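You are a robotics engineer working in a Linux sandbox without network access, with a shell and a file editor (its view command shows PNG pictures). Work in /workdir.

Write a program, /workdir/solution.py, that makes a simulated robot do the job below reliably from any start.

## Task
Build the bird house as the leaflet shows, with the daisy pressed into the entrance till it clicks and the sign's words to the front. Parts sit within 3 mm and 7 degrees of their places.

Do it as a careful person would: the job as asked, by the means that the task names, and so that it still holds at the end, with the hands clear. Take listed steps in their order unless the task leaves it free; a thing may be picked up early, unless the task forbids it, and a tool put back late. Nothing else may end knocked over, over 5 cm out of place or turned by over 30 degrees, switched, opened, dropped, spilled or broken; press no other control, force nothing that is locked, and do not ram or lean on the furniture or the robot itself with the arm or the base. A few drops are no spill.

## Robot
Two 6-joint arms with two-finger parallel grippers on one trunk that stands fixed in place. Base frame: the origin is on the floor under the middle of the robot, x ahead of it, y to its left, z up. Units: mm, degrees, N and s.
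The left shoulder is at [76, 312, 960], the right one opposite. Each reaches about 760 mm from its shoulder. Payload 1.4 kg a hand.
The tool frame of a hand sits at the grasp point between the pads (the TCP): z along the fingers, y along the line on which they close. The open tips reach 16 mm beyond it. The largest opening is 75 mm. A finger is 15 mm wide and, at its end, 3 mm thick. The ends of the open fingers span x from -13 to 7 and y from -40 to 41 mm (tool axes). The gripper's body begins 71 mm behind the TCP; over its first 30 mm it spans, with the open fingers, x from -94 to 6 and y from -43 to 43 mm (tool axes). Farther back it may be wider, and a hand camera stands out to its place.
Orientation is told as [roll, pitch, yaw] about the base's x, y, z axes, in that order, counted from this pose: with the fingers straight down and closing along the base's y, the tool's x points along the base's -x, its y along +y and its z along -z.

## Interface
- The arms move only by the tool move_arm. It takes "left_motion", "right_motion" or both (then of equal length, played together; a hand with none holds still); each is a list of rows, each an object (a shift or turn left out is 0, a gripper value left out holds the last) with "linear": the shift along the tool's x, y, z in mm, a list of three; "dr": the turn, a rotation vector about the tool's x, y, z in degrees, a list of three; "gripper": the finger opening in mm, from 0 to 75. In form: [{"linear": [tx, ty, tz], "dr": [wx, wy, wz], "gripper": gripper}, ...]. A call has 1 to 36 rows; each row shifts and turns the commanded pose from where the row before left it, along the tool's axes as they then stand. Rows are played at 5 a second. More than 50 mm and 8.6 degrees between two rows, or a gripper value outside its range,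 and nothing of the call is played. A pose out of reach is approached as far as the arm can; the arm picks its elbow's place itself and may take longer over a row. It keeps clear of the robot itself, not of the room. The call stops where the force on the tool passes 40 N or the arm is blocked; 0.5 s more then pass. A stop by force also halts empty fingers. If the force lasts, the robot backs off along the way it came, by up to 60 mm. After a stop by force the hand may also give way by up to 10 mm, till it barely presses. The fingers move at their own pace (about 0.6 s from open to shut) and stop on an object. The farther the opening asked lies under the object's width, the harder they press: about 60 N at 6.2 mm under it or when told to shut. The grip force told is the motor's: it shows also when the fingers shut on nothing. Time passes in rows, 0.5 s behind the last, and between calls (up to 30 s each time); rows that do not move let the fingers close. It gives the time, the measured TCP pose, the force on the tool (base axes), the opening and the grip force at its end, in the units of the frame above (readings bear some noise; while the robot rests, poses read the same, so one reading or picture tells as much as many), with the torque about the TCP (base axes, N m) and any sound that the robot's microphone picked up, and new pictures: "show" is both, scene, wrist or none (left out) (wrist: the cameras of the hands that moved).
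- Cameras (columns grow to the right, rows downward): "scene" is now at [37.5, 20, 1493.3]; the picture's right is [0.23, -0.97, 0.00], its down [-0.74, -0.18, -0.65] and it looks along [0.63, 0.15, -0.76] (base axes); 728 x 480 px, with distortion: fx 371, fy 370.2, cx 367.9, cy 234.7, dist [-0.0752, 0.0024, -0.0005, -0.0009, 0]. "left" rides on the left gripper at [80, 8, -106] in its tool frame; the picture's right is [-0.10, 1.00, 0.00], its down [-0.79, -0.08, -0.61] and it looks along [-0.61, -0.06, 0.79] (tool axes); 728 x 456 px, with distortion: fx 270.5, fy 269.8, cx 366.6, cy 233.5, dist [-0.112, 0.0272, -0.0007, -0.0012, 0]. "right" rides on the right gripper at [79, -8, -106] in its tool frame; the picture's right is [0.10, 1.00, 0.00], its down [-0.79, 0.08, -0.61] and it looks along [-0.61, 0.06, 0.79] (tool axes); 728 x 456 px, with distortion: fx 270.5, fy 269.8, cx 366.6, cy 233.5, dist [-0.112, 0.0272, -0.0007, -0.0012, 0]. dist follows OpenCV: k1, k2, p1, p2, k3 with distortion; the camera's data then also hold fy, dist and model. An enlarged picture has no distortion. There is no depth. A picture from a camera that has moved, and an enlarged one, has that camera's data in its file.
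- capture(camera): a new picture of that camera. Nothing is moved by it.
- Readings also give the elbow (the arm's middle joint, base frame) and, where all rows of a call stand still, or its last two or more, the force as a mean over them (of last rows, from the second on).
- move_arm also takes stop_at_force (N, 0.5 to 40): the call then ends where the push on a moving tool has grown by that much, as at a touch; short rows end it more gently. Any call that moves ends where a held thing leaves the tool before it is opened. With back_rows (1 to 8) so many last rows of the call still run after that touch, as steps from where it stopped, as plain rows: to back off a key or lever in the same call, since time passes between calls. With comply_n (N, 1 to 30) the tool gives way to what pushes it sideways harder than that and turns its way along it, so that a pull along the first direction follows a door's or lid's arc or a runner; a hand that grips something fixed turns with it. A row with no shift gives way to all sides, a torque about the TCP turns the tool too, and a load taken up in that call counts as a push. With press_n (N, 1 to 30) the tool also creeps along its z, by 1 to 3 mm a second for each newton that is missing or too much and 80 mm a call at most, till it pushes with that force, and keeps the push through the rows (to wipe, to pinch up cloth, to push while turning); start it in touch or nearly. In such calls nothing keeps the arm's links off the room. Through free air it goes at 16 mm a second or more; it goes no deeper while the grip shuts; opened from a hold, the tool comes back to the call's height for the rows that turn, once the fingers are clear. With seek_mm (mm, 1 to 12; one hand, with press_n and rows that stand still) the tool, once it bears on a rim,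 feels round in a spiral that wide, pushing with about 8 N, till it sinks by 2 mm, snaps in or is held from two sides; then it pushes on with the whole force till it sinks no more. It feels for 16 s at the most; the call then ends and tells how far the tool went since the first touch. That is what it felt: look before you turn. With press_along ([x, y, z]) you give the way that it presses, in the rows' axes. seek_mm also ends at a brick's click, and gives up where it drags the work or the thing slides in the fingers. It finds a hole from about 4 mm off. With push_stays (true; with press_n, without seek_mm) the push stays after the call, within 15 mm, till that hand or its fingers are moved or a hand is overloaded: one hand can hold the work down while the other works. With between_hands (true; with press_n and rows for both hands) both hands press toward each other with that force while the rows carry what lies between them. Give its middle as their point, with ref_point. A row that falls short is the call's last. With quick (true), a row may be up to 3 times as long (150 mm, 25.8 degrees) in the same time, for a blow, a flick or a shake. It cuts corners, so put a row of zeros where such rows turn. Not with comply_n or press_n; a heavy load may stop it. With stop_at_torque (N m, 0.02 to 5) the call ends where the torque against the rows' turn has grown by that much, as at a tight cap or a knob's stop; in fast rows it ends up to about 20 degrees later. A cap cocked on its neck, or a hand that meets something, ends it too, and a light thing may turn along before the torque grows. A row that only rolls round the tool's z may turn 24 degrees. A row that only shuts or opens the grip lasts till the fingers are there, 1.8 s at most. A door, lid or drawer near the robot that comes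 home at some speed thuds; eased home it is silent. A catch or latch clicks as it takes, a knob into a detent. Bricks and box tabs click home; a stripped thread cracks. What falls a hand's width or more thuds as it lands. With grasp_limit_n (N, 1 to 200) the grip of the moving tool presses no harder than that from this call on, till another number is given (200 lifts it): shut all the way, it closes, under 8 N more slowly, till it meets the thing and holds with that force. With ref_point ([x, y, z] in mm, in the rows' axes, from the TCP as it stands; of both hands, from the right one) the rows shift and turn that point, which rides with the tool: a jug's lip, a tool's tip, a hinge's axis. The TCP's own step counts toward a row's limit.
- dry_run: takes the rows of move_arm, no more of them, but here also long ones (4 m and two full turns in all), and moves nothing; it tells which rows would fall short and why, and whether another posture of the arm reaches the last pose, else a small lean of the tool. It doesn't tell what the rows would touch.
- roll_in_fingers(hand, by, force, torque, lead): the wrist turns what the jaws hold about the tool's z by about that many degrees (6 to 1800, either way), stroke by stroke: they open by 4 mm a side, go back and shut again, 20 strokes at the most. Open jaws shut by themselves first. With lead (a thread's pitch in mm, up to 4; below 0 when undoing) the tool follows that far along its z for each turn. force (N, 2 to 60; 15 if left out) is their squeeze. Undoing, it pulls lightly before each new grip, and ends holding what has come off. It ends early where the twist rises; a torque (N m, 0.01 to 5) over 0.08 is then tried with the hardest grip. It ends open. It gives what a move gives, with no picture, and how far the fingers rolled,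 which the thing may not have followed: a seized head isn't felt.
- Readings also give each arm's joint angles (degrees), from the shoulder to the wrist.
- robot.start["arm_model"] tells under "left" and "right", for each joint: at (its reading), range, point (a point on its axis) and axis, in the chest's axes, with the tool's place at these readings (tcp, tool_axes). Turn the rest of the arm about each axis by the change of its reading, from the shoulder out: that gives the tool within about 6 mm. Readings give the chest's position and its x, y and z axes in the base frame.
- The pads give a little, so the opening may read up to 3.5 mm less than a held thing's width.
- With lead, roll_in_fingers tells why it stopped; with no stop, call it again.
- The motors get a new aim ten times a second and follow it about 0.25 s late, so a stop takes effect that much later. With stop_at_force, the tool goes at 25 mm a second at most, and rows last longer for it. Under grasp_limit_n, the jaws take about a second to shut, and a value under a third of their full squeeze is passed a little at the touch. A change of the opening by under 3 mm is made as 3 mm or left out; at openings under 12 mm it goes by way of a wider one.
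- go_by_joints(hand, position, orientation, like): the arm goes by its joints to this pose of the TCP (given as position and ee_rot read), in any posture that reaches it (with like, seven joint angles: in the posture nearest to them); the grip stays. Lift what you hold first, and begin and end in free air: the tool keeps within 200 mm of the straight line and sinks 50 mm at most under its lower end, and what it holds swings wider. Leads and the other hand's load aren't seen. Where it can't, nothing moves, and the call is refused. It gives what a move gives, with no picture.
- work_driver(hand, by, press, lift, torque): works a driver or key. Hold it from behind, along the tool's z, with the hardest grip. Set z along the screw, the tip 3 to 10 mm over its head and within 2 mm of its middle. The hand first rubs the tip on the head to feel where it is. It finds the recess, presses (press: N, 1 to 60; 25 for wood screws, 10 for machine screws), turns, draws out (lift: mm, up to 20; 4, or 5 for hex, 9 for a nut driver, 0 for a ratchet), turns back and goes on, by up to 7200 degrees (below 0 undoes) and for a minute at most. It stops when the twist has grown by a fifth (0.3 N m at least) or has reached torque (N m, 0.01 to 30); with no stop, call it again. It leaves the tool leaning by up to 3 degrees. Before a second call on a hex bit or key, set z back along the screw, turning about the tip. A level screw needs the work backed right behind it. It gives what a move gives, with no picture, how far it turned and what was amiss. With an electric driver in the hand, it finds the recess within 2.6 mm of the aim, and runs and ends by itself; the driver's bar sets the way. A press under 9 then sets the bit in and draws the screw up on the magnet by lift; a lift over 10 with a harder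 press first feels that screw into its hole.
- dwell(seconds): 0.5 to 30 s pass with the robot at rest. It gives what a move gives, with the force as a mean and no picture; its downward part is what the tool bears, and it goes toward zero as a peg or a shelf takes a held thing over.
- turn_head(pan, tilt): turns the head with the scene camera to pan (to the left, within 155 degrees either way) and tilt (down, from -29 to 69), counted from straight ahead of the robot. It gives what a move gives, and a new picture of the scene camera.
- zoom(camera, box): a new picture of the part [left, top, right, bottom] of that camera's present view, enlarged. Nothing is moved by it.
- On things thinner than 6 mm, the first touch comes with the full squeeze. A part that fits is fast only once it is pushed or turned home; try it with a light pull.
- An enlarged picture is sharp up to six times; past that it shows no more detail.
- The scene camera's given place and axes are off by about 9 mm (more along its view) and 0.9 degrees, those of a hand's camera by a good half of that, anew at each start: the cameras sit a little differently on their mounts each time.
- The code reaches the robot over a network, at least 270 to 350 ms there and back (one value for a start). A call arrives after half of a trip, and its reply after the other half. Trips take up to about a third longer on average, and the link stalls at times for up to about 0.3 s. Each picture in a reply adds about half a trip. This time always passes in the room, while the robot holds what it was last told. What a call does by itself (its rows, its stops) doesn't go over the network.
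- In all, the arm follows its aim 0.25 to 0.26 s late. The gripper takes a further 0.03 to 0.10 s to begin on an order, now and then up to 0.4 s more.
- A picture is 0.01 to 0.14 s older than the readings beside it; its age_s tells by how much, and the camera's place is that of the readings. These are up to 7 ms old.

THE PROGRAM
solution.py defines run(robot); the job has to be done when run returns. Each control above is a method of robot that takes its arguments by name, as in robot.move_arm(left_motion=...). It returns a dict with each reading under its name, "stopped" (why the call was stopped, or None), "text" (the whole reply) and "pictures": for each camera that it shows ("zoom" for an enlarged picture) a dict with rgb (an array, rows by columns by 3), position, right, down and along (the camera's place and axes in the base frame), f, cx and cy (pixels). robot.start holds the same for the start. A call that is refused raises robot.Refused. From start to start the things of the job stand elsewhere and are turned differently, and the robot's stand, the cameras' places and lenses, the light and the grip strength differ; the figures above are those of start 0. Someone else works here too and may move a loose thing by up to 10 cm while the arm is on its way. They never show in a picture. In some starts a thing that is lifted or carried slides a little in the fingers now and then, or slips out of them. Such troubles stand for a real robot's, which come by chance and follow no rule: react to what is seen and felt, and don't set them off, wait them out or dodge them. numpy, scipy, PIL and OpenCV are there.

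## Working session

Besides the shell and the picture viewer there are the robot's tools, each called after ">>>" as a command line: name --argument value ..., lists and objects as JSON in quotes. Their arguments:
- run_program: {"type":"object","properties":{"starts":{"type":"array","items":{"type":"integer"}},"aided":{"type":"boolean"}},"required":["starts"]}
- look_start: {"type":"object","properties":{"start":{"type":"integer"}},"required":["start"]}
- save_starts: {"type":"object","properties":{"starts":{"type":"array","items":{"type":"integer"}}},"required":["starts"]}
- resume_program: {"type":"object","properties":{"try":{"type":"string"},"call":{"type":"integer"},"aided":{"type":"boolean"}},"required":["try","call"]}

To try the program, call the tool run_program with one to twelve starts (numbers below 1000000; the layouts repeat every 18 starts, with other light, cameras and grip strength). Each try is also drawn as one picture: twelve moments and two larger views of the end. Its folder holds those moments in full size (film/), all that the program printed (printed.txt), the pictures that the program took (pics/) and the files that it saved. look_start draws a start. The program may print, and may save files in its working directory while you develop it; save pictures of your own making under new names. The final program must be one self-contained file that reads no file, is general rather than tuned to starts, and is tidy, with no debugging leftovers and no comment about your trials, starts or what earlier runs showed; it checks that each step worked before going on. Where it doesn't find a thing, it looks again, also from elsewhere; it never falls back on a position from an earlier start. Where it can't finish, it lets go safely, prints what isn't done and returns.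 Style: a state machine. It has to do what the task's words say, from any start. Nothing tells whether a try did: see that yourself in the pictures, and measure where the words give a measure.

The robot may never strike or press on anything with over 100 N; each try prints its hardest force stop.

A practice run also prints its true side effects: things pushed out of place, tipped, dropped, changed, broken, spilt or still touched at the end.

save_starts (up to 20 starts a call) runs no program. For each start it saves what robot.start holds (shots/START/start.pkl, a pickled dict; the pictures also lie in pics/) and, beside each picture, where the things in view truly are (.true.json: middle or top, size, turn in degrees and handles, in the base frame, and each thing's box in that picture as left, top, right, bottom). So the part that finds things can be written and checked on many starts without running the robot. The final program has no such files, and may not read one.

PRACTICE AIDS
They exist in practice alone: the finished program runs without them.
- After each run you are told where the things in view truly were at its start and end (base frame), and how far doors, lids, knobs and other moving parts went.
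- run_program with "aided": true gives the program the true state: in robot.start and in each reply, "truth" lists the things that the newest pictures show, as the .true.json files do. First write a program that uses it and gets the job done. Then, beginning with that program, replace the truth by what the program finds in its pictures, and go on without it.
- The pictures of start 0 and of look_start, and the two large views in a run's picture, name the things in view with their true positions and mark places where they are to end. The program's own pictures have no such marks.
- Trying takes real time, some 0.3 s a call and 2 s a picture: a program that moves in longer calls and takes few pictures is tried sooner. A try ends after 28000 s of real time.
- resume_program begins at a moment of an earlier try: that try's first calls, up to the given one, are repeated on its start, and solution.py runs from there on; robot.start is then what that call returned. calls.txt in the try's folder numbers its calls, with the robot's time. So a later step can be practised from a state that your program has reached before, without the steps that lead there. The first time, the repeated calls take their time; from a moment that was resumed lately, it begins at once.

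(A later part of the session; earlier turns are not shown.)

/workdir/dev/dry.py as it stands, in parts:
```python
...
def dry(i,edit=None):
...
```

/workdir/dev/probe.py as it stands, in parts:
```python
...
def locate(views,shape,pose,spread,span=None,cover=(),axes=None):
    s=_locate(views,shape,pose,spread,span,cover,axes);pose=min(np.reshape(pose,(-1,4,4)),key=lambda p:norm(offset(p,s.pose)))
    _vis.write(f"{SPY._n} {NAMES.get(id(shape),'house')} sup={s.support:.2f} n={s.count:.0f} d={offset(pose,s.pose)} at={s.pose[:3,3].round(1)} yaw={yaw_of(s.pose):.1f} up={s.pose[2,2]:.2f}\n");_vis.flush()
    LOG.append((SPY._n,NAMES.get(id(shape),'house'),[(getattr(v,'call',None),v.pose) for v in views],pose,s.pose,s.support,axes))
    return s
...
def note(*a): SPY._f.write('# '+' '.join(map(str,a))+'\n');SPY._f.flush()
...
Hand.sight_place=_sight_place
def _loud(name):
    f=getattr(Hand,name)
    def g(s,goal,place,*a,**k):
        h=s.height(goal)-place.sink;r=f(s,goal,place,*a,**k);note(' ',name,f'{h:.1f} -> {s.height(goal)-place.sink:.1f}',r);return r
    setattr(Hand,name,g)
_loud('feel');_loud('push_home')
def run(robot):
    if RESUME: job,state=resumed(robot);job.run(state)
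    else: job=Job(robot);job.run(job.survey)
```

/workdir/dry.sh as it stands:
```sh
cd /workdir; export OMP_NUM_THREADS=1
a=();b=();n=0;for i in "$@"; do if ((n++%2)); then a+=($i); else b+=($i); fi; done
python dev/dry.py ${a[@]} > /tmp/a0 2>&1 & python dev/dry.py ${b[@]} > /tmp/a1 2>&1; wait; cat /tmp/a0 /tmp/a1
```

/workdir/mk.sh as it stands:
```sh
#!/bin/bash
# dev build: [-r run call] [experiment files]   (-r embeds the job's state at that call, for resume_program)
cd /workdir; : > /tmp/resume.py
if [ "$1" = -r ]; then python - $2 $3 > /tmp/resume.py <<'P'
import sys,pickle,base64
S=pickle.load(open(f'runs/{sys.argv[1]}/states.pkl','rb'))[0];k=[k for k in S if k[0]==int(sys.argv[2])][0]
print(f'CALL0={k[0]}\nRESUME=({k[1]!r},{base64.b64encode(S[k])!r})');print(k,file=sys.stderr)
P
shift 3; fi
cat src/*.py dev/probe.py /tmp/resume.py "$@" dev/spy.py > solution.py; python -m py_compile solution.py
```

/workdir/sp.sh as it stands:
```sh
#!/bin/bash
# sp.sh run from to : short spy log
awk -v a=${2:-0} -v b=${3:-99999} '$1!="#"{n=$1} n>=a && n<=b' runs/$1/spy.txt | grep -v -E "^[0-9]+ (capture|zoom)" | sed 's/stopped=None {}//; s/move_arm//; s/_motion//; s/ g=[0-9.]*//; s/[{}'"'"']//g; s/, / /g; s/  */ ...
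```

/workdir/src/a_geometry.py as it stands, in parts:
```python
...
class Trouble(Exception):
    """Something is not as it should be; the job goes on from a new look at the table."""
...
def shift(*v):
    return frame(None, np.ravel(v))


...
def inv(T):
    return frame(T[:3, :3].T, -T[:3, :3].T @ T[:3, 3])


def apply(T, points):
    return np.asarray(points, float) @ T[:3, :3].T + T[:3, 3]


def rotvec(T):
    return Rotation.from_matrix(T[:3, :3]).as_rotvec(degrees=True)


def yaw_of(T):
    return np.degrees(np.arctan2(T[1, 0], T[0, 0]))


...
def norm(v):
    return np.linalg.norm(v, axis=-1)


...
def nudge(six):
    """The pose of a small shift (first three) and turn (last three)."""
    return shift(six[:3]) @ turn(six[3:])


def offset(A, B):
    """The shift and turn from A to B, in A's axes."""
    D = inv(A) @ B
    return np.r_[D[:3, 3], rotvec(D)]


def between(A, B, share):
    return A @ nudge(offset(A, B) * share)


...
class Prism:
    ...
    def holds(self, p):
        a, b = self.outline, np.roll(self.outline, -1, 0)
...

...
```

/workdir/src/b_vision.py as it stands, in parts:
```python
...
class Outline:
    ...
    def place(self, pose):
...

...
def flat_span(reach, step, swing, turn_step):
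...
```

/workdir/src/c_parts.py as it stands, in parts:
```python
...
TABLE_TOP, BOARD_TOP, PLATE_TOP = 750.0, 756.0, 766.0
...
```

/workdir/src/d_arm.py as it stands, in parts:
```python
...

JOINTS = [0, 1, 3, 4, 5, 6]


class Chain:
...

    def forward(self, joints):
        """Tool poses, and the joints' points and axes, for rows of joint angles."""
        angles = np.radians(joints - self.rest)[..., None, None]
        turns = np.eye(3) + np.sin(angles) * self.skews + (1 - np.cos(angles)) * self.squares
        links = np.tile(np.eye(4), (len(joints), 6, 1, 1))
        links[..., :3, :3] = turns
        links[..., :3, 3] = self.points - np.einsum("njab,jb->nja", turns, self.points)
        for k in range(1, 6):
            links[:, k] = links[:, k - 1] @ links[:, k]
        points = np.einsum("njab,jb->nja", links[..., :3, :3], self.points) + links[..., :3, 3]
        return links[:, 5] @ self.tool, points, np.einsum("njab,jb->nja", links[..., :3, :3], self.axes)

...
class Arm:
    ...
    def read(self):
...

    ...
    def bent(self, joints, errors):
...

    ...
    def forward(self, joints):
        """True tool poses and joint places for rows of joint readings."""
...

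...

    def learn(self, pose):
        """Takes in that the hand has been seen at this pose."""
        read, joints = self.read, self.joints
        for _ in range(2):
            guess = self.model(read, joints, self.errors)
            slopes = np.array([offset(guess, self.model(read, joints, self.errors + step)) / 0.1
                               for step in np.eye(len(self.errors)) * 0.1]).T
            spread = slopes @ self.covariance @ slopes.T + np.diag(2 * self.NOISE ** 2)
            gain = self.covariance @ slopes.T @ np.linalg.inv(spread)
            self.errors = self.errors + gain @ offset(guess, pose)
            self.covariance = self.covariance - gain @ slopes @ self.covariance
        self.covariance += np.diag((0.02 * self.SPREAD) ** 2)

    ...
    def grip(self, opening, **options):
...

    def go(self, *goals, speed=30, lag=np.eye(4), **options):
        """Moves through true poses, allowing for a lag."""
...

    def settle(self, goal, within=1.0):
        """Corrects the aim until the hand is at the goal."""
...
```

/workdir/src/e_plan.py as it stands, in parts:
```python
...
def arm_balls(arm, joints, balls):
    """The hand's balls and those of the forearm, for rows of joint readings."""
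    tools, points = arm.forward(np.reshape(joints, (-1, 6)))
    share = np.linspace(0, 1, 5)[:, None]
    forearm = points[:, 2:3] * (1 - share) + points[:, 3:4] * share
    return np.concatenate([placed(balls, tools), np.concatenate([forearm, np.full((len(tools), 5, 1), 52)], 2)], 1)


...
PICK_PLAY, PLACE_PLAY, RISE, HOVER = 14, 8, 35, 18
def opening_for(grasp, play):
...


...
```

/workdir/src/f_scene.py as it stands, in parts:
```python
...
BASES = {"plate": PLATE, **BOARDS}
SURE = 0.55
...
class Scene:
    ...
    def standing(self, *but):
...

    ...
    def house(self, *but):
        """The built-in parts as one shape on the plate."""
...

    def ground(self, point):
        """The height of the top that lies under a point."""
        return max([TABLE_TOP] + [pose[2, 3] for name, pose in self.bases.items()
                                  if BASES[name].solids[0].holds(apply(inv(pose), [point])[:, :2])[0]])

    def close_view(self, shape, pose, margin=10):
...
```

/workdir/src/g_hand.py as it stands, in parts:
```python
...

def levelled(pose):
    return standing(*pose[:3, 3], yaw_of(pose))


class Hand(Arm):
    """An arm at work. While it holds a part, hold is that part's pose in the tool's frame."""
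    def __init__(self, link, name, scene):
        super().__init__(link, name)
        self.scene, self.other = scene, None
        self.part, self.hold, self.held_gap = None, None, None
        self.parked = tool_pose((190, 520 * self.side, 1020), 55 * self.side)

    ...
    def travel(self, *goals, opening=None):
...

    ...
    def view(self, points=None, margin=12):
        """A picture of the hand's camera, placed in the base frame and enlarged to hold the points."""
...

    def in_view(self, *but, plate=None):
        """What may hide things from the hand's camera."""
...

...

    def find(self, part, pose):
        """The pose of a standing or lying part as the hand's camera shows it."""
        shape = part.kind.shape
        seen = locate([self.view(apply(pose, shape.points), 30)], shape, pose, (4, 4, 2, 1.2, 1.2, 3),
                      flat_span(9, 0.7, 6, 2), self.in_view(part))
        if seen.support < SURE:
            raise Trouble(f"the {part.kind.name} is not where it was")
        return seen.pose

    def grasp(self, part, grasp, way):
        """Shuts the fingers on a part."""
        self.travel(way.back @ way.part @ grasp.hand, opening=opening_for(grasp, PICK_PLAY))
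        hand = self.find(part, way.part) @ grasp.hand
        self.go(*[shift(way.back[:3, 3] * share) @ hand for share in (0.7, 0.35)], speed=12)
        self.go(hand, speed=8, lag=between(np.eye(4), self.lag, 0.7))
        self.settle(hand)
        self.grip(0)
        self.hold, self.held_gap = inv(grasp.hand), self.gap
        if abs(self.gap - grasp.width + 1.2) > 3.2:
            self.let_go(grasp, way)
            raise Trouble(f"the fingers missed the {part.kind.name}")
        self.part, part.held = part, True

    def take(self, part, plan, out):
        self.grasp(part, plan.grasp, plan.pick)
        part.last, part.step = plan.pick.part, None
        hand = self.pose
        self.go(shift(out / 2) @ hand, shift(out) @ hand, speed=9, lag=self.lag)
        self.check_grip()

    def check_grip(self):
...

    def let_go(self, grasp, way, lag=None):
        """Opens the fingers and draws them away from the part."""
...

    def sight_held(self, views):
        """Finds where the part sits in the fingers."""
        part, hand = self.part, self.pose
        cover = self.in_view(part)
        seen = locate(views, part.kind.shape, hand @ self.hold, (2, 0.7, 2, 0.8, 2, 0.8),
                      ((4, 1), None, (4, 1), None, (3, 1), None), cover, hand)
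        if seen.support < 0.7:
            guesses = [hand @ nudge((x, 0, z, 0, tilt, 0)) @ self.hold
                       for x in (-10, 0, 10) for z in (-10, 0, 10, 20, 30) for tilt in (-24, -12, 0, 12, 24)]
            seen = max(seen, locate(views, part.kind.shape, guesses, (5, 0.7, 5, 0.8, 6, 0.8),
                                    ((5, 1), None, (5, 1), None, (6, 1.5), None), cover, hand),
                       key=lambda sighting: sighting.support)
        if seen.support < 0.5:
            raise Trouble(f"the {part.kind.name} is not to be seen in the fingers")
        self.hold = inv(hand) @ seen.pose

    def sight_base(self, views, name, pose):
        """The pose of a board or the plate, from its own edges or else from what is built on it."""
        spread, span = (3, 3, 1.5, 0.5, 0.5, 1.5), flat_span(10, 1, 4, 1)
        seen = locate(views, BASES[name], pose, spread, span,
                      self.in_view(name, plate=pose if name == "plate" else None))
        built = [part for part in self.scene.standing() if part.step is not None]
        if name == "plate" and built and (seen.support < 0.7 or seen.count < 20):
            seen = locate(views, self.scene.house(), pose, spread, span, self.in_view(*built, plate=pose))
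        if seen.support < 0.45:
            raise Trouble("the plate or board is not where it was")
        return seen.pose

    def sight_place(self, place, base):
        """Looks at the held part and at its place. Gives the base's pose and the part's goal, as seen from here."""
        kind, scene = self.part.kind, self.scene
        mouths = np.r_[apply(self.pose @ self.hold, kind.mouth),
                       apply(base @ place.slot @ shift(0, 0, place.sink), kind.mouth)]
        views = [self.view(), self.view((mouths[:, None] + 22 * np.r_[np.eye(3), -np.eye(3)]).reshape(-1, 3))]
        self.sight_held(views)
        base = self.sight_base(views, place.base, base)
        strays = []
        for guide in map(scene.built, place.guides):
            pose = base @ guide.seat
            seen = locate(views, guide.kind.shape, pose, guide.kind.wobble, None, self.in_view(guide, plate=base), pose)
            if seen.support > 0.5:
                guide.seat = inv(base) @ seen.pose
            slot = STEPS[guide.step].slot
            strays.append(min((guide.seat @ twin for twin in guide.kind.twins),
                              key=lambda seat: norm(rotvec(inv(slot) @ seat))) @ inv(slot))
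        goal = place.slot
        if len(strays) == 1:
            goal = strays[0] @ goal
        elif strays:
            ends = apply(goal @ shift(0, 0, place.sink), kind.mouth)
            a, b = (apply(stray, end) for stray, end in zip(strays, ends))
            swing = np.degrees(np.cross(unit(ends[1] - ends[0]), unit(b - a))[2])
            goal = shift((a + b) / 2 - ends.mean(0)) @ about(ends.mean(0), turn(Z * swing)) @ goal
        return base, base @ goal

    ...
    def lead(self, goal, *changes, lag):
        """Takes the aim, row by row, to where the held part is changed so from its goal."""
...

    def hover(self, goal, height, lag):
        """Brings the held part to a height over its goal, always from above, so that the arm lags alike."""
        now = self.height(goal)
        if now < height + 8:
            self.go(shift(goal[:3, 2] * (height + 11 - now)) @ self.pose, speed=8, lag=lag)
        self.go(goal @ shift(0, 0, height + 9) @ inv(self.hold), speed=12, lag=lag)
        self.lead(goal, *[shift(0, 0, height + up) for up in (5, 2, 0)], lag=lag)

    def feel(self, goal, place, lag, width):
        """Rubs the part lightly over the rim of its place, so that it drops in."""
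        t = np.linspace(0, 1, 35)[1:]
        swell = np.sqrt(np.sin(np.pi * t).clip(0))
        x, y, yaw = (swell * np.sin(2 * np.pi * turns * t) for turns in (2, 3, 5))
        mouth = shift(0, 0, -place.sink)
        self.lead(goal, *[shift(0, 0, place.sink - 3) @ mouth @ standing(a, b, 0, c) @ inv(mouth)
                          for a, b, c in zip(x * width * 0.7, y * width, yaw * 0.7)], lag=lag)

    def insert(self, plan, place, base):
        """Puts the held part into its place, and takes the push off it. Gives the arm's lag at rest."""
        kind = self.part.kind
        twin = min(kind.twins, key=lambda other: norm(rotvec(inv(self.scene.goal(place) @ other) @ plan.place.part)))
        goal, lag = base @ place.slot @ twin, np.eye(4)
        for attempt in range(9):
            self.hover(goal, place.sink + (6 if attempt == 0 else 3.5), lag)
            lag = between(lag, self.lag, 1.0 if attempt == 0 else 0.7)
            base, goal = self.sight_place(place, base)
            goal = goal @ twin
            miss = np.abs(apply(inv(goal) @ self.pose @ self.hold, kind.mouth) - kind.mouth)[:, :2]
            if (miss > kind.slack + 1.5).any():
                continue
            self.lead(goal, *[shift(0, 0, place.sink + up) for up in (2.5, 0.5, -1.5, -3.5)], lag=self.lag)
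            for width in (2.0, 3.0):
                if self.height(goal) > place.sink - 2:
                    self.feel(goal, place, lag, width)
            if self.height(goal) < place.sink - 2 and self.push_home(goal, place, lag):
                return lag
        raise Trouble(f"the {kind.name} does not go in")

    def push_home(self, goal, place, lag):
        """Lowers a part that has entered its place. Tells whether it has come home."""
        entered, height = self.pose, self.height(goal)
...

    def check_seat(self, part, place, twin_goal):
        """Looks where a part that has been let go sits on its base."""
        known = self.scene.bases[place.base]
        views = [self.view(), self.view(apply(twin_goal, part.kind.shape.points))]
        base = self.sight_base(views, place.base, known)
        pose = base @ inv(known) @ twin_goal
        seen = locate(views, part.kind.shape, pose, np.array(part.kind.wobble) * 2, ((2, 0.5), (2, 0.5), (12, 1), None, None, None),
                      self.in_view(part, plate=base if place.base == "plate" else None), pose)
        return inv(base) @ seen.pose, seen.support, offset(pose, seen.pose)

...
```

View /workdir/runs/016_start0/film.png

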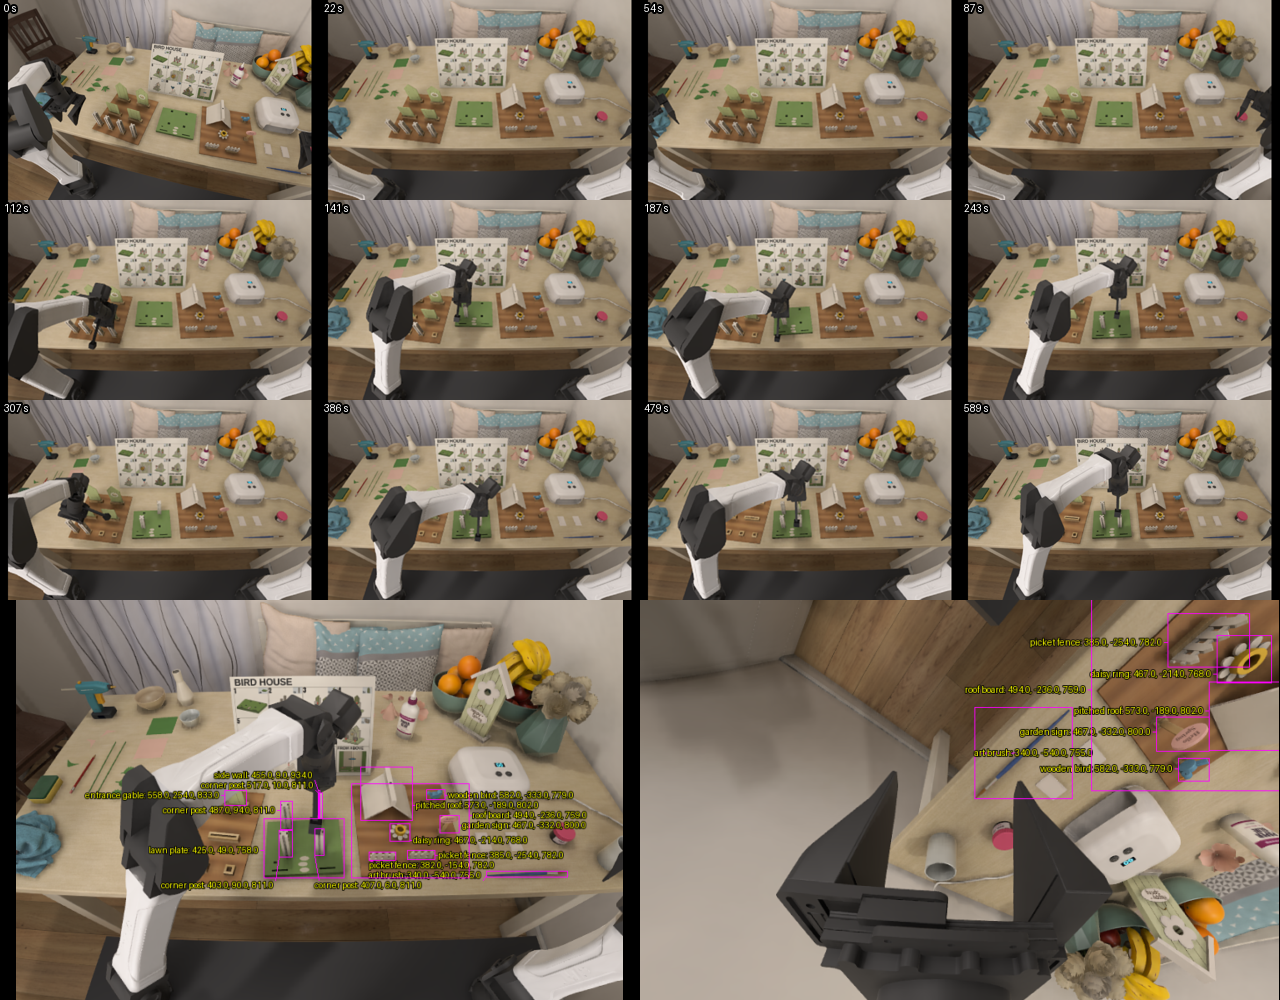

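```bash
cd /workdir && ./sp.sh 016_start0 0 999 170; ls runs/016_start0/pics | tail -22 | grep png
```

```text
249 left: 5 t=455.5 p=[442.9 2.0 969.7] r=[0.2 -31.1 1.9] f=[1.8 -1.8 0.2] gap=3.1 
250 left: 3 t=456.9 p=[443.0 1.9 961.3] r=[0.2 -31.2 1.9] f=[1.4 -1.1 0.9] gap=3.1 
# mouth [[-1.6 -0.2 4.8] [-1.6 -0.3 4.6]] rot [ 0.3 0.2 -0.1] lag [-4.5 0.4 -3.5 0.4 -0.6 -0.2]
253 left: 4 t=459.9 p=[443.1 2.1 970.4] r=[0.1 -31.2 1.9] f=[1.1 -0.7 -1.0] gap=3.1 
254 left: 1 t=461.0 p=[443.8 2.7 969.3] r=[-0.1 -31.4 2.1] f=[2.4 -2.4 0.9] gap=3.1 
255 left: 3 t=462.4 p=[443.8 2.5 959.4] r=[0.0 -31.3 2.1] f=[1.4 -1.6 1.6] gap=3.1 
# mouth [[-0.8 -0.5 2.8] [-0.8 -0.6 2.8]] rot [ 0.2 0. -0.1] lag [-5.5 0.6 -4.3 0.5 -0.6 -0.3]
258 left: 3 t=465.1 p=[444.8 3.5 958.2] r=[-0.4 -31.7 2.3] f=[0.7 -1.7 1.0] gap=3.1 
259 left: 5 press_n: 6 seek_mm: 3 press_along: [0.5032120314409487 0.003284524418281832 0.8641567353856703] t=479.1 p=[450.9 3.1 943.4] r=[-7.6 -39.9 7.7] f=[-0.9 1.2 -1.
260 left: 4 t=480.8 p=[451.9 0.9 974.1] r=[-7.9 -39.8 7.6] f=[3.2 -3.3 0.6] gap=3.1 
261 left: 6 t=482.9 p=[444.1 3.0 981.1] r=[-0.9 -31.9 2.8] f=[-3.0 3.0 -2.3] gap=3.1 
262 left: 3 t=484.3 p=[444.8 3.1 972.4] r=[-0.8 -31.7 2.7] f=[1.4 -0.6 0.9] gap=3.1 
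# mouth [[-1.6 -1.2 14.7] [-1.6 -2.2 15.8]] rot [-0.4 -0.9 -0.8] lag [ 2.8 2.5 2.8 -0.7 0.3 0.2]
265 left: 1 t=486.7 p=[447.8 4.0 971.0] r=[-0.5 -30.9 3.3] f=[1.9 -1.7 1.5] gap=3.1 
266 left: 3 t=488.2 p=[447.4 2.8 961.7] r=[-0.3 -30.8 3.1] f=[4.9 -4.3 2.4] gap=3.1 
# mouth [[-1.0 0.5 4.0] [-1.0 0.6 3.8]] rot [0.1 0.2 0.1] lag [ 2.7 3.9 3.6 -0.8 0.3 0.1]
269 left: 3 t=490.9 p=[449.4 1.9 957.3] r=[-0.4 -31.0 3.2] f=[4.7 -3.9 1.3] gap=3.1 
270 left: 5 press_n: 6 seek_mm: 3 press_along: [0.492532113190607 0.0030898277426740237 0.8702887856571033] t=503.8 p=[448.1 1.9 878.1] r=[-0.3 -30.4 3.0] f=[-1.0 -0.1 0.
271 left: 14 t=507.4 p=[449.4 1.5 974.2] r=[-0.5 -30.6 3.1] f=[0.4 0.3 -1.1] gap=3.1 
272 left: 1 t=508.4 p=[450.0 2.7 980.5] r=[-0.6 -30.8 3.3] f=[-5.3 5.1 -4.0] gap=3.1 
273 left: 1 t=509.6 p=[447.5 2.7 973.8] r=[-0.2 -30.7 3.0] f=[-3.8 4.1 -3.2] gap=3.1 
274 left: 3 t=511.1 p=[448.6 2.7 965.7] r=[-0.2 -30.8 3.2] f=[2.8 -3.5 1.5] gap=3.1 
# mouth [[0.8 0.1 8.3] [0.8 0.0 8.0]] rot [ 0.2 0.3 -0.1] lag [-1.2 0.3 -5.9 0.2 -0. 0.2]
277 left: 1 t=513.4 p=[448.2 3.5 971.5] r=[-0.2 -30.7 3.1] f=[-1.2 1.0 -1.7] gap=3.1 
278 left: 1 t=514.4 p=[446.9 3.1 971.1] r=[-0.6 -31.2 3.3] f=[0.8 0.1 -0.9] gap=3.1 
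279 left: 3 t=515.9 p=[447.1 3.5 962.6] r=[-0.6 -31.2 3.3] f=[0.7 -0.9 0.5] gap=3.1 
# mouth [[1.2 0.6 5.1] [1.2 0.4 5.8]] rot [-0.2 -0.6 -0.2] lag [-0.8 -0.4 -4.9 -0.1 0.1 0.1]
282 left: 3 t=518.6 p=[446.8 4.0 959.3] r=[-0.7 -31.0 3.8] f=[1.2 -1.7 0.3] gap=3.1 
283 left: 5 press_n: 3 seek_mm: 4 press_along: [0.49249814314970414 0.007276612812078837 0.8702830745798041] t=531.4 p=[446.7 4.6 880.4] r=[-0.5 -30.8 3.7] f=[-0.5 -0.8 0
284 left: 14 t=535.1 p=[447.7 3.4 973.5] r=[-0.4 -30.8 3.4] f=[-1.6 1.3 -1.4] gap=3.1 
285 left: 1 t=536.1 p=[448.9 4.6 980.0] r=[-0.5 -31.0 3.6] f=[-4.6 3.9 -2.9] gap=3.1 
286 left: 1 t=537.1 p=[447.7 2.8 979.4] r=[-0.5 -31.0 3.5] f=[0.2 0.5 0.5] gap=3.1 
287 left: 3 t=538.6 p=[447.8 2.9 968.9] r=[-0.3 -30.8 3.4] f=[1.2 -1.0 0.6] gap=3.1 
# mouth [[2.2 0.2 11.7] [2.1 0.3 12.6]] rot [ 0.1 -0.8 0.1] lag [ 0.7 1.2 -2.7 0.1 0.1 -0.2]
290 left: 1 t=540.9 p=[446.5 2.6 970.5] r=[-0.2 -30.3 3.2] f=[3.5 -3.4 1.3] gap=3.1 
291 left: 3 t=542.4 p=[446.5 3.0 959.8] r=[0.0 -30.1 3.1] f=[-3.3 3.1 -1.8] gap=3.1 
# mouth [[-0.4 0.6 3.4] [-0.4 0.5 3.2]] rot [ 0.2 0.1 -0.1] lag [-0. 0.9 -3.3 0.3 0.2 -0.4]
294 left: 3 t=545.1 p=[447.5 1.0 958.6] r=[-0.5 -30.2 3.3] f=[4.3 -3.2 1.8] gap=3.1 
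295 left: 5 press_n: 10 seek_mm: 5 press_along: [0.48025713702664274 0.004574281207943945 0.8771158180573436] t=558.0 p=[449.4 0.8 878.9] r=[-0.7 -30.4 3.6] f=[0.2 0.7 0.
296 left: 14 t=561.6 p=[449.6 1.0 973.3] r=[-0.6 -30.3 3.5] f=[-4.3 4.5 -3.5] gap=3.1 
297 left: 1 t=562.6 p=[450.0 0.4 979.3] r=[-0.8 -30.4 3.6] f=[-2.0 2.2 -0.7] gap=3.1 
298 left: 1 t=563.7 p=[446.5 3.0 971.9] r=[0.0 -29.7 3.1] f=[-3.9 3.3 -2.6] gap=3.1 
299 left: 3 t=565.1 p=[446.8 3.0 965.5] r=[-0.2 -29.9 3.3] f=[0.4 -0.3 0.1] gap=3.1 
# mouth [[0.4 0.1 9.0] [0.4 0.1 9.4]] rot [ 0.1 -0.4 -0. ] lag [-1.8 -0.3 -3.9 0.2 -0.4 -0.1]
302 left: 1 t=567.4 p=[446.5 3.3 970.6] r=[-0.2 -30.0 3.3] f=[-0.6 1.0 -0.9] gap=3.1 
303 left: 1 t=568.4 p=[446.8 3.2 970.4] r=[-0.3 -30.0 3.4] f=[2.9 -2.7 0.6] gap=3.1 
304 left: 3 t=569.8 p=[446.0 1.9 960.4] r=[-0.4 -29.7 3.2] f=[-3.3 4.1 -2.0] gap=3.1 
# mouth [[-0.7 -0.9 4.3] [-0.7 -1.2 4.3]] rot [-0.1 0. -0.2] lag [-2.7 0.7 -3.3 -0.1 -0.3 -0.2]
307 left: 3 t=572.6 p=[447.1 4.2 955.6] r=[-0.1 -29.5 3.2] f=[0.0 -0.5 -0.7] gap=3.1 
308 left: 5 press_n: 6 seek_mm: 2 press_along: [0.4694680345664006 -0.0012455893879264601 0.882948590251685] t=585.5 p=[449.4 4.3 877.8] r=[-0.4 -29.8 3.7] f=[0.3 0.6 0.8
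309 left: 14 t=589.1 p=[450.3 5.3 975.4] r=[-0.5 -29.9 3.8] f=[-5.0 4.7 -3.1] gap=3.1 
318_zoom.png
322_left.png
323_zoom.png
331_left.png
332_zoom.png
335_left.png
336_zoom.png
344_left.png
345_zoom.png
349_left.png
350_zoom.png
```

```bash
cd /workdir && python dev/show.py 016_start0 256 263 305 306 raw; grep -E "^(25[6-9]|26[0-9]|30[0-9]) " runs/016_start0/vision.txt | cut -c1-150
```

```text
257 side wall sup=0.92 n=41 d=[ 0.33 -0.05 -0.01  0.   -0.09 -0.04] at=[458.   10.4 869.2] yaw=2.1 up=1.00
257 plate sup=0.91 n=31 d=[-0.49  0.26  0.05  0.04 -0.05  0.13] at=[435.5  52.1 766.6] yaw=-87.7 up=1.00
257 post sup=0.79 n=94 d=[-0.02  0.02 -0.16  0.04  0.23  0.07] at=[417.8   9.3 766.3] yaw=2.5 up=1.00
257 post sup=0.82 n=115 d=[ 0.02 -0.01  0.02 -0.    0.06  0.33] at=[501.   12.7 766.5] yaw=2.6 up=1.00
264 side wall sup=0.82 n=37 d=[ 0.46  0.02 -0.48  0.01 -0.51 -0.07] at=[460.1  10.1 881.7] yaw=2.2 up=1.00
264 plate sup=0.97 n=30 d=[-0.49  2.39  0.01  0.01 -0.07  0.57] at=[437.9  52.7 766.6] yaw=-87.1 up=1.00
264 post sup=0.79 n=89 d=[-0.01 -0.02 -0.12  0.14  0.17  0.03] at=[420.6   9.7 766.2] yaw=3.0 up=1.00
264 post sup=0.21 n=30 d=[ 0.07 -0.17  0.04 -0.75  0.17  0.51] at=[503.9  13.7 766.6] yaw=3.6 up=1.00
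268 side wall sup=0.82 n=37 d=[-0.37  0.01 -0.03  0.03  0.12 -0.05] at=[460.9  10.4 871. ] yaw=2.8 up=1.00
268 plate sup=0.93 n=33 d=[ 2.1   0.4   0.61  0.07 -0.03 -0.03] at=[438.4  50.6 767.2] yaw=-87.1 up=1.00
268 post sup=0.78 n=95 d=[-0.03  0.08 -0.05 -0.12 -0.16 -0.09] at=[421.1   7.7 766.8] yaw=2.9 up=1.00
268 post sup=0.21 n=22 d=[ 0.02 -0.2   0.01 -0.1   0.12  0.88] at=[504.3  11.6 767.3] yaw=4.0 up=1.00
301 side wall sup=0.88 n=39 d=[ 1.39 -0.02  0.34 -0.   -0.72 -0.05] at=[461.4  10.6 875.6] yaw=2.9 up=1.00
301 plate sup=0.95 n=32 d=[-0.06  0.49  0.18  0.02  0.    0.06] at=[437.4  51.4 766.9] yaw=-87.3 up=1.00
301 post sup=0.80 n=96 d=[-0.03  0.03 -0.06 -0.02  0.06 -0.07] at=[419.8   8.6 766. ] yaw=2.7 up=1.00
301 post sup=0.41 n=60 d=[ 0.   -0.2  -0.03  0.02  0.01  0.58] at=[503.2  12.3 766.8] yaw=3.6 up=1.00
306 side wall sup=0.85 n=38 d=[-0.49 -0.06 -0.11 -0.02  0.25 -0.03] at=[459.8   9.1 870.4] yaw=2.6 up=1.00
306 plate sup=0.95 n=33 d=[ 0.19 -0.51 -0.23 -0.03 -0.02 -0.09] at=[436.9  51.2 766.6] yaw=-87.3 up=1.00
306 post sup=0.79 n=97 d=[-0.04 -0.02 -0.13  0.06  0.02  0.05] at=[419.2   8.4 765.7] yaw=2.7 up=1.00
306 post sup=0.30 n=39 d=[-0.02 -0.09 -0.04  0.64 -0.05  1.11] at=[502.6  12.1 766.5] yaw=4.0 up=1.00
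```

View /workdir/dev/v.png

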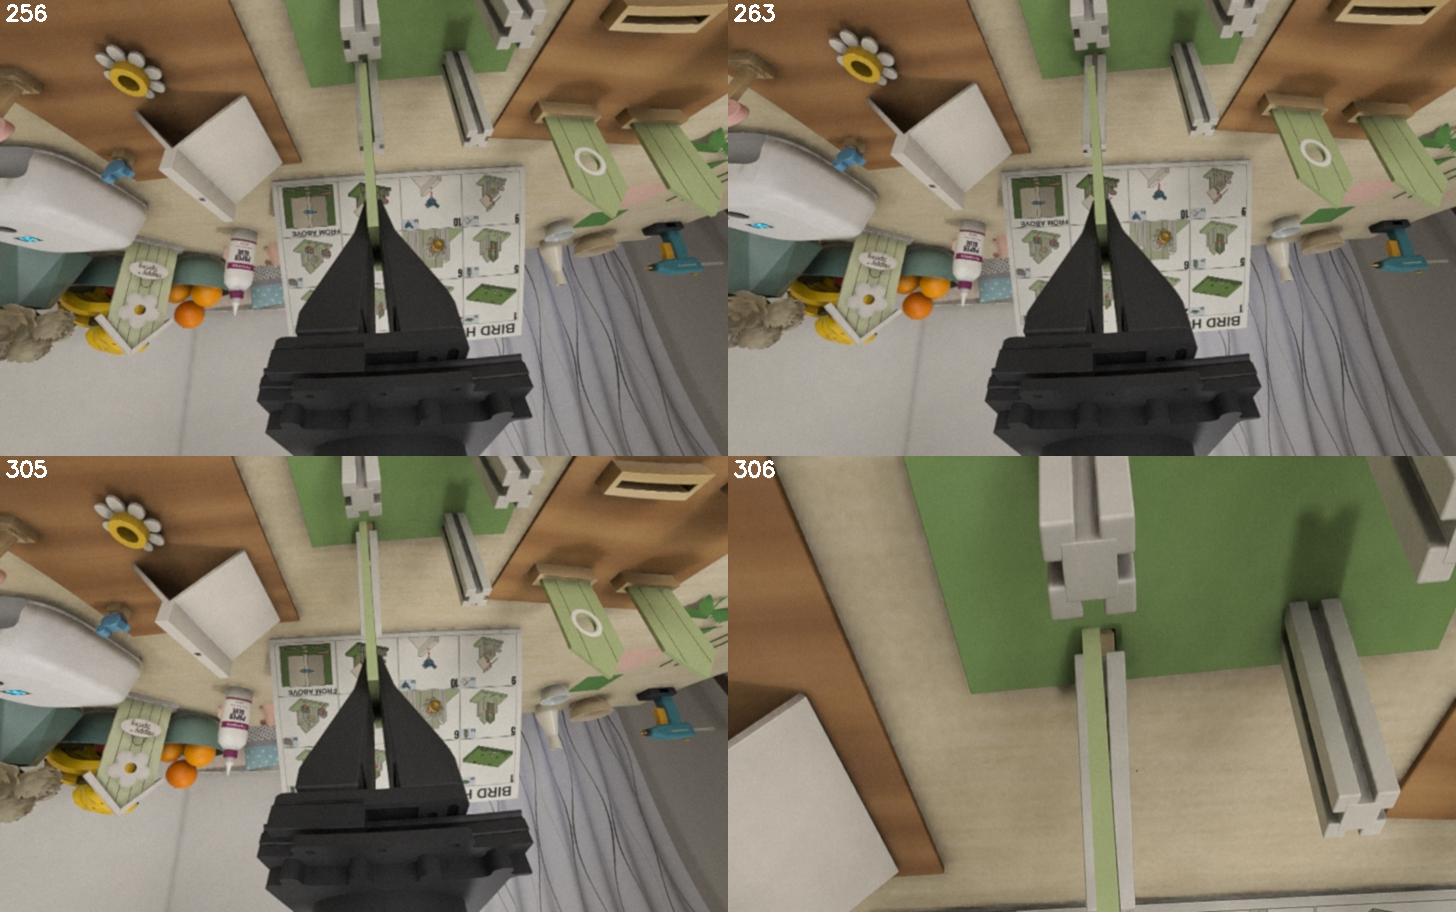

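```bash
cd /workdir
python - <<'E'
import re
p='src/d_arm.py';s=open(p).read()
s=s.replace('''JOINTS = [0, 1, 3, 4, 5, 6]
''','''JOINTS = [0, 1, 3, 4, 5, 6]
STIFFNESS = np.array([80, 80, 80, 15, 10, 10])  # N m per radian
''')
s=s.replace('''    def learn(self, pose):''','''    def strain(self, force, point=None):
        """The lead of the aim at which the soft joints exert a force (through a point) and no twist."""
        joints = self.joints
        tools, points, axes = self.forward(joints[None], True)
        levers = ((tools[0, :3, 3] if point is None else point) - points[0]) / 1000
        bend = np.degrees(np.cross(axes[0], levers) @ force / STIFFNESS)
        here, there = self.chain.forward(np.array([joints, joints + bend]))[0]
        return inv(here) @ there

    def learn(self, pose):''')
s=s.replace('''    def forward(self, joints):
        """True tool poses and joint places for rows of joint readings."""
        tools, points, _ = self.chain.forward(self.bent(joints, self.errors))
        return shift(self.errors[12:15]) @ tools @ nudge(self.errors[15:]), points + self.errors[12:15]
''','''    def forward(self, joints):
        """True tool poses, and the joints' points and axes, for rows of joint readings."""
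        tools, points, axes = self.chain.forward(self.bent(joints, self.errors))
        return shift(self.errors[12:15]) @ tools @ nudge(self.errors[15:]), points + self.errors[12:15], axes
''').replace("self.forward(joints[None], True)","self.forward(joints[None])")
open(p,'w').write(s)
p='src/e_plan.py';s=open(p).read()
s=s.replace("tools, points = arm.forward(np.reshape","tools, points, _ = arm.forward(np.reshape")
open(p,'w').write(s)

p='src/f_scene.py';s=open(p).read()
s=s.replace('''    def ground(self, point):
        """The height of the top that lies under a point."""
        return max([TABLE_TOP] + [pose[2, 3] for name, pose in self.bases.items()
                                  if BASES[name].solids[0].holds(apply(inv(pose), [point])[:, :2])[0]])
''','''    def under(self, point):
        """The name of the base that lies under a point, or None for the bare table."""
        return next((name for name, pose in self.bases.items()
                     if BASES[name].solids[0].holds(apply(inv(pose), [point])[:, :2])[0]), None)

    def ground(self, point):
        name = self.under(point)
        return TABLE_TOP if name is None else self.bases[name][2, 3]
''')
open(p,'w').write(s)

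p='src/g_hand.py';s=open(p).read()
a=s.index("    def find(self, part, pose):");b=s.index("    def take(self, part, plan, out):")
s=s[:a]+'''    def find(self, part, pose):
        """The pose of a standing or lying part as the hand's camera shows it; what it rests on tells its height."""
        shape, name = part.kind.shape, self.scene.under(apply(pose, part.kind.shape.middle))
        views = [self.view(apply(pose, shape.points), 30), self.view()]
        spread = (4, 4, 2, 1.2, 1.2, 3)
        if name and (base := self.sight_base(views[::-1], name, self.scene.bases[name])) is not None:
            pose, spread = base @ inv(self.scene.bases[name]) @ pose, (4, 4, 0.5, 1, 1, 3)
        seen = locate(views[:1], shape, pose, spread, flat_span(9, 0.7, 6, 2), self.in_view(part))
        if seen.support < SURE:
            raise Trouble(f"the {part.kind.name} is not where it was")
        return seen.pose

    def grasp(self, part, grasp, way):
        """Shuts the fingers on a part."""
        self.travel(way.back @ way.part @ grasp.hand, opening=opening_for(grasp, PICK_PLAY))
        hand = self.find(part, way.part) @ grasp.hand
        self.go(*[shift(way.back[:3, 3] * share) @ hand for share in (0.7, 0.35)], speed=12)
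        self.go(hand, speed=8, lag=between(np.eye(4), self.lag, 0.7))
        self.settle(hand)
        self.grip(0)
        self.hold = self.first_hold = nudge(offset(self.pose, hand) * (1, 0, 1, 0, 1, 0)) @ inv(grasp.hand)
        self.held_gap = self.gap
        if abs(self.gap - grasp.width + 1.2) > 3.2:
            self.let_go(grasp, way)
            raise Trouble(f"the fingers missed the {part.kind.name}")
        self.part, part.held = part, True

'''+s[b:]
a=s.index("    def sight_held(self, views):");b=s.index("    def sight_place(self, place, base):")
s=s[:a]+'''    def sight_held(self, views):
        """Finds where the part sits in the fingers: near where it was taken, unless it has clearly slid."""
        part, hand = self.part, self.pose
        cover = self.in_view(part)
        seen = locate(views, part.kind.shape, hand @ self.first_hold, (1, 0.7, 1, 0.8, 0.7, 0.8),
                      ((1, 0.5), (1, 0.5), (1, 0.5), None, None, None), cover, hand)
        if seen.support < 0.8:
            guesses = [hand @ nudge((x, 0, z, 0, tilt, 0)) @ self.first_hold
                       for x in (-10, 0, 10) for z in (-10, 0, 10, 20, 30) for tilt in (-24, -12, 0, 12, 24)]
            slid = locate(views, part.kind.shape, guesses, (5, 0.7, 5, 0.8, 6, 0.8),
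                          ((5, 1), None, (5, 1), None, (6, 1.5), None), cover, hand)
            if slid.support > seen.support + 0.06:
                seen, self.first_hold = slid, inv(hand) @ slid.pose
        if seen.support < 0.5:
            raise Trouble(f"the {part.kind.name} is not to be seen in the fingers")
        self.hold = inv(hand) @ seen.pose

    def sight_base(self, views, name, pose):
        """The pose of a board or the plate, from its own edges or else from what is built on it; or None."""
        spread, span = (3, 3, 1.5, 0.5, 0.5, 1.5), flat_span(10, 1, 4, 1)
        seen = locate(views, BASES[name], pose, spread, span,
                      self.in_view(name, plate=pose if name == "plate" else None))
        built = [part for part in self.scene.standing() if part.step is not None]
        if name == "plate" and built and (seen.support < 0.7 or seen.count < 20):
            seen = locate(views, self.scene.house(), pose, spread, span, self.in_view(*built, plate=pose))
        return seen.pose if seen.support > 0.45 else None

'''+s[b:]
s=s.replace('''        base = self.sight_base(views, place.base, base)
        strays = []''','''        base = self.sight_base(views, place.base, base)
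        if base is None:
            raise Trouble("the plate or board is not where it was")
        strays = []''')
a=s.index("    def hover(self, goal, height, lag):");b=s.index("    def check_seat(self")
s=s[:a]+'''    def hover(self, goal, height, lag):
        """Brings the held part to a height over its goal, always from above, so that the arm lags alike."""
        now, hand = self.height(goal), self.pose
        rise = [shift(goal[:3, 2] * (height + 12 - now)) @ hand] if now < height + 8 else []
        self.go(*rise, goal @ shift(0, 0, height + 10) @ inv(self.hold), speed=9, lag=lag)
        self.lead(goal, *[shift(0, 0, height + up) for up in (6, 3, 1, 0)], lag=lag)

    def enter(self, plan, place, base):
        """Tries till the held part has entered its place. Gives its goal and the arm's lag in free air."""
        kind = self.part.kind
        twin = min(kind.twins, key=lambda other: norm(rotvec(inv(self.scene.goal(place) @ other) @ plan.place.part)))
        goal, lag, touch = base @ place.slot @ twin, np.eye(4), None
        for attempt, aside in enumerate(ASIDES):
            self.hover(goal, place.sink + (9 if attempt == 0 else 3.5), lag)
            lag = self.lag
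            base, goal = self.sight_place(place, base)
            goal = goal @ twin
            if touch is not None:
                goal = goal @ shift(0, 0, (inv(goal) @ touch @ self.hold)[2, 3] - place.sink)
            miss = np.abs(apply(inv(goal) @ self.pose @ self.hold, kind.mouth) - kind.mouth)[:, :2]
            if (miss > kind.slack + 1.3).any() or not 0.5 < self.height(goal) - place.sink < 7:
                continue
            aim = goal @ shift(*aside * kind.slack, place.sink)
            for depths in ((-1.5, -0.2, 1.2, 2.6), (4, 5.5)):
                self.lead(aim, *[shift(0, 0, -depth) for depth in depths], lag=lag)
                if self.height(aim) > 1.6 - depths[-1] * 0.85:
                    touch = self.pose if abs(self.height(aim)) < 3.5 else None
                    break
            else:
                return goal, lag
        raise Trouble(f"the {kind.name} does not go in")

    def push_home(self, goal, lag):
        """Lowers a part that has entered its place, presses it down and takes the push off it again."""
        axis, entered, start = goal[:3, 2], self.pose, self.height(goal)
        force = 0
        while force < 12:
            height = self.height(goal)
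            stride = min(max(height + 1, 3), 8 if height > start - 6 else 25)
            self.go(*[shift(axis * (height - start - stride * share)) @ entered for share in (0.5, 1)], speed=6,
                    lag=lag @ self.strain(-axis * force))
            self.check_grip()
            if height - self.height(goal) < min(stride / 2, 2):
                if self.height(goal) < 4 and force:
                    break
                force += 4
        self.go(shift(axis * 2) @ self.pose, speed=6, lag=lag)
        return self.height(goal) < 5

    def insert(self, plan, place, base):
        """Puts the held part into its place. Gives the arm's lag at rest."""
        goal, lag = self.enter(plan, place, base)
        if not self.push_home(goal, lag):
            raise Trouble(f"the {self.part.kind.name} sticks on its way in")
        return lag

'''+s[b:]
s=s.replace('''def levelled(pose):
    return standing(*pose[:3, 3], yaw_of(pose))
''','''# Where the attempts to enter a place aim, in shares of the slack.
ASIDES = np.array([(0, 0)] * 6 + [(0, 1), (0, -1), (1, 0), (-1, 0), (0, 0)] * 3)
''')
s=s.replace("self.part, self.hold, self.held_gap = None, None, None","self.part = self.hold = self.first_hold = self.held_gap = None")
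s=s.replace('''        base = self.sight_base(views, place.base, known)
        pose = base @ inv(known) @ twin_goal''','''        base = self.sight_base(views, place.base, known)
        if base is None:
            raise Trouble("the plate or board is not where it was")
        pose = base @ inv(known) @ twin_goal''')
open(p,'w').write(s)
p='dev/probe.py';s=open(p).read()
a=s.index("def _loud(name):");b=s.index("def run(robot):")
s=s[:a]+'''_ld=Hand.lead
def _lead(s,goal,*c,lag):
    _ld(s,goal,*c,lag=lag);note('  lead',round(c[-1][2,3],1),'->',offset(goal,s.pose@s.hold).round(1))
Hand.lead=_lead
_ph=Hand.push_home
def _push(s,goal,*a):
    r=_ph(s,goal,*a);note('  push_home',r,offset(goal,s.pose@s.hold).round(1));return r
Hand.push_home=_push
'''+s[b:]
open(p,'w').write(s)
E
./mk.sh; bash dry.sh 0 2>&1 | tail -20; cat dev/dry.py | head -70
```

```text
0 2s calls=174 rows=605 built=0 pos:L20/20 Traceback (most recent call last):
  File "/workdir/src/d_arm.py", line 219, in play
    reply = self.link.call("move_arm", **{f"{self.name}_motion": rows}, **options)
  File "/workdir/src/d_arm.py", line 251, in call
    reply = getattr(self.robot, control)(**arguments)
  File "/workdir/dev/dry.py", line 20, in move_arm
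    q,m=s.ch[h].solve(s.T[h]);assert m[0]<1 and s.ch[h].room(q)[0]>-1,('reach',m,q)
                                     ^^^^^^^^^^^^^^^^^^^^^^^^^^^^^^^^
AssertionError: ('reach', array([0.02]), array([[ 29.55, 120.63,  27.68,  13.95,  99.4 ,  27.07]]))

# kinematic dry run of the whole job: perfect arms, perfect vision
exec(open('/workdir/dev/off.py').read())
import types,traceback
class DryRobot:
    Refused=RuntimeError
    def __init__(s,i):
        s.start=start(i);s.state=dict(s.start);s.n=0;s.rows=0
        s.ch={h:Chain(s.start['arm_model'][h],np.array(s.start['chest position'])) for h in('left','right')}
        s.T={h:frame(Rotation.from_euler('xyz',s.start[h+'_ee_rot'],degrees=True).as_matrix(),s.start[h+'_position'])@DOWN for h in s.ch}
        s.width={'left':0,'right':0}
    def move_arm(s,**k):
        s.n+=1;s.state=dict(s.state,stopped=None,text='')
        for h in s.ch:
            rows=k.get(h+'_motion',[]);s.rows+=len(rows);assert len(rows)<=36
            for r in rows:
                assert norm(r['linear'])<50 and norm(r['dr'])<8.6,r
                s.T[h]=s.T[h]@nudge(np.r_[r['linear'],r['dr']])
                if 'gripper' in r: s.state[h+'_finger_gap']=max(r['gripper'],s.width[h]-1)
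            if rows:
                q,m=s.ch[h].solve(s.T[h]);assert m[0]<1 and s.ch[h].room(q)[0]>-1,('reach',m,q)
                s.state.update({h+'_position':s.T[h][:3,3].copy(),h+'_ee_rot':Rotation.from_matrix((s.T[h]@DOWN)[:3,:3]).as_euler('xyz',degrees=True),h+'_joint angles':np.insert(q[0],2,0)})
        return s.state
    def dwell(s,**k): return s.state
class SPY: _n=0
def locate(views,shape,g,*a,**k): return Sighting(np.reshape(g,(-1,4,4))[0],0.9,100)
Hand.view=lambda s,*a,**k:None
Hand.calibrate=lambda s:True
Scene.close_view=lambda s,*a,**k:None
_g=Hand.grasp
def _grasp(s,part,grasp,way,*a,**k):
    s.link.robot.width[s.name]=grasp.width;OUT.append(f'{part.kind.name[:3]}:{s.name[0].upper()}{grasp.width:.0f}/{grasp.tilt}');return _g(s,part,grasp,way,*a,**k)
Hand.grasp=_grasp
_s=Hand.shove
def _shove(s,*a):
    _s(s,*a);OUT[-1]+=f'(turn>{yaw_of(s.scene.bases["plate"]):.0f})'
Hand.shove=_shove
_t=Hand.travel
def _travel(s,*a,**k):
    try: return _t(s,*a,**k)
    except Trouble: OUT.append('NOWAY@'+traceback.extract_stack()[-2].name);raise
Hand.travel=_travel
def dry(i,edit=None):
    global OUT
    OUT=[];r=DryRobot(i);job=Job(r);sc=job.scene;P,BL,BR,parts=layout(i)
    if not any(k is A_BIRD for k,_ in parts): parts.append((A_BIRD,BR@shift(100,85,12)))
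    if not any(k is A_ROOF for k,_ in parts): parts.append((A_ROOF,BR@shift(-45,80,66)))
    if not any(k is A_DAISY for k,_ in parts): parts.append((A_DAISY,BR@shift(-30,-30,9)))
    def survey():
        if not sc.bases:
            sc.bases.update(plate=P,left=BL,right=BR)
            for p in sc.parts: p.pose=parts.pop([k is p.kind for k,_ in parts].index(True))[1]
            if edit: edit(sc)
    sc.survey=survey;t=time.time()
    globals()['print']=lambda *a,**k:OUT.append(str(a[0])) if isinstance(a[0],str) and a[0].endswith('.') else None
    try: job.run(job.survey)
    except Exception: OUT.append(traceback.format_exc(limit=-3))
    del globals()['print']
    print(i,f'{time.time()-t:.0f}s calls={r.n} rows={r.rows} built={sum(p.step is not None for p in sc.parts)}',' '.join(OUT),flush=True)
if __name__=='__main__':
    for i in sys.argv[1:]: dry(int(i))
```

```bash
cd /workdir && python - <<'E'
p='src/g_hand.py';s=open(p).read()
s=s.replace('''        while force < 12:
            height = self.height(goal)
            stride = min(max(height + 1, 3), 8 if height > start - 6 else 25)
''','''        while force < 12 and (height := self.height(goal)) > -6:
            stride = np.clip(height + 1, 3, 6 if height > start - 4 else 12)
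''').replace("return self.height(goal) < 5","return abs(self.height(goal)) < 5")
open(p,'w').write(s)
p='dev/dry.py';s=open(p).read()
s=s.replace("_g=Hand.grasp","Hand.push_home=lambda s,goal,lag:s.go(goal@inv(s.hold))\n_g=Hand.grasp")
open(p,'w').write(s)
E
./mk.sh; bash dry.sh 0 2 8 6 2>&1 | tail -20
```

```text
2 8s calls=168 rows=1462 built=8 pos:L20/30 pos:L20/30(turn>-90) pos:L20/30(turn>-90) pos:L20/30 pos:L20/30 pos:L20/30 sid:L4/30 sid:L4/30 pla:L71/40 ent:L71/30
6 11s calls=174 rows=1717 built=8 pos:L20/20 pos:R20/30(turn>-90) pos:L20/20(turn>-90) pos:R20/40 pos:L20/20 pos:L20/30 sid:L4/30 sid:L4/30 pla:L71/40 ent:L4/30
0 8s calls=160 rows=1437 built=8 pos:L20/20 pos:L20/30(turn>-90) pos:L20/30 pos:L20/30 pos:L20/30 sid:L4/30 sid:L4/30 pla:L71/30 ent:L71/30
8 9s calls=182 rows=1662 built=8 pos:L20/30 pos:L20/30(turn>-125) pos:L20/30(turn>-90) pos:L20/30(turn>-90) pos:L20/30 pos:L20/30 pos:L20/30 sid:L4/30 sid:L4/30 pla:L71/40 ent:L71/40
```

```bash
cd /workdir && ./mk.sh -r 014_start0 239
```

```text
(239, 'choose')
```

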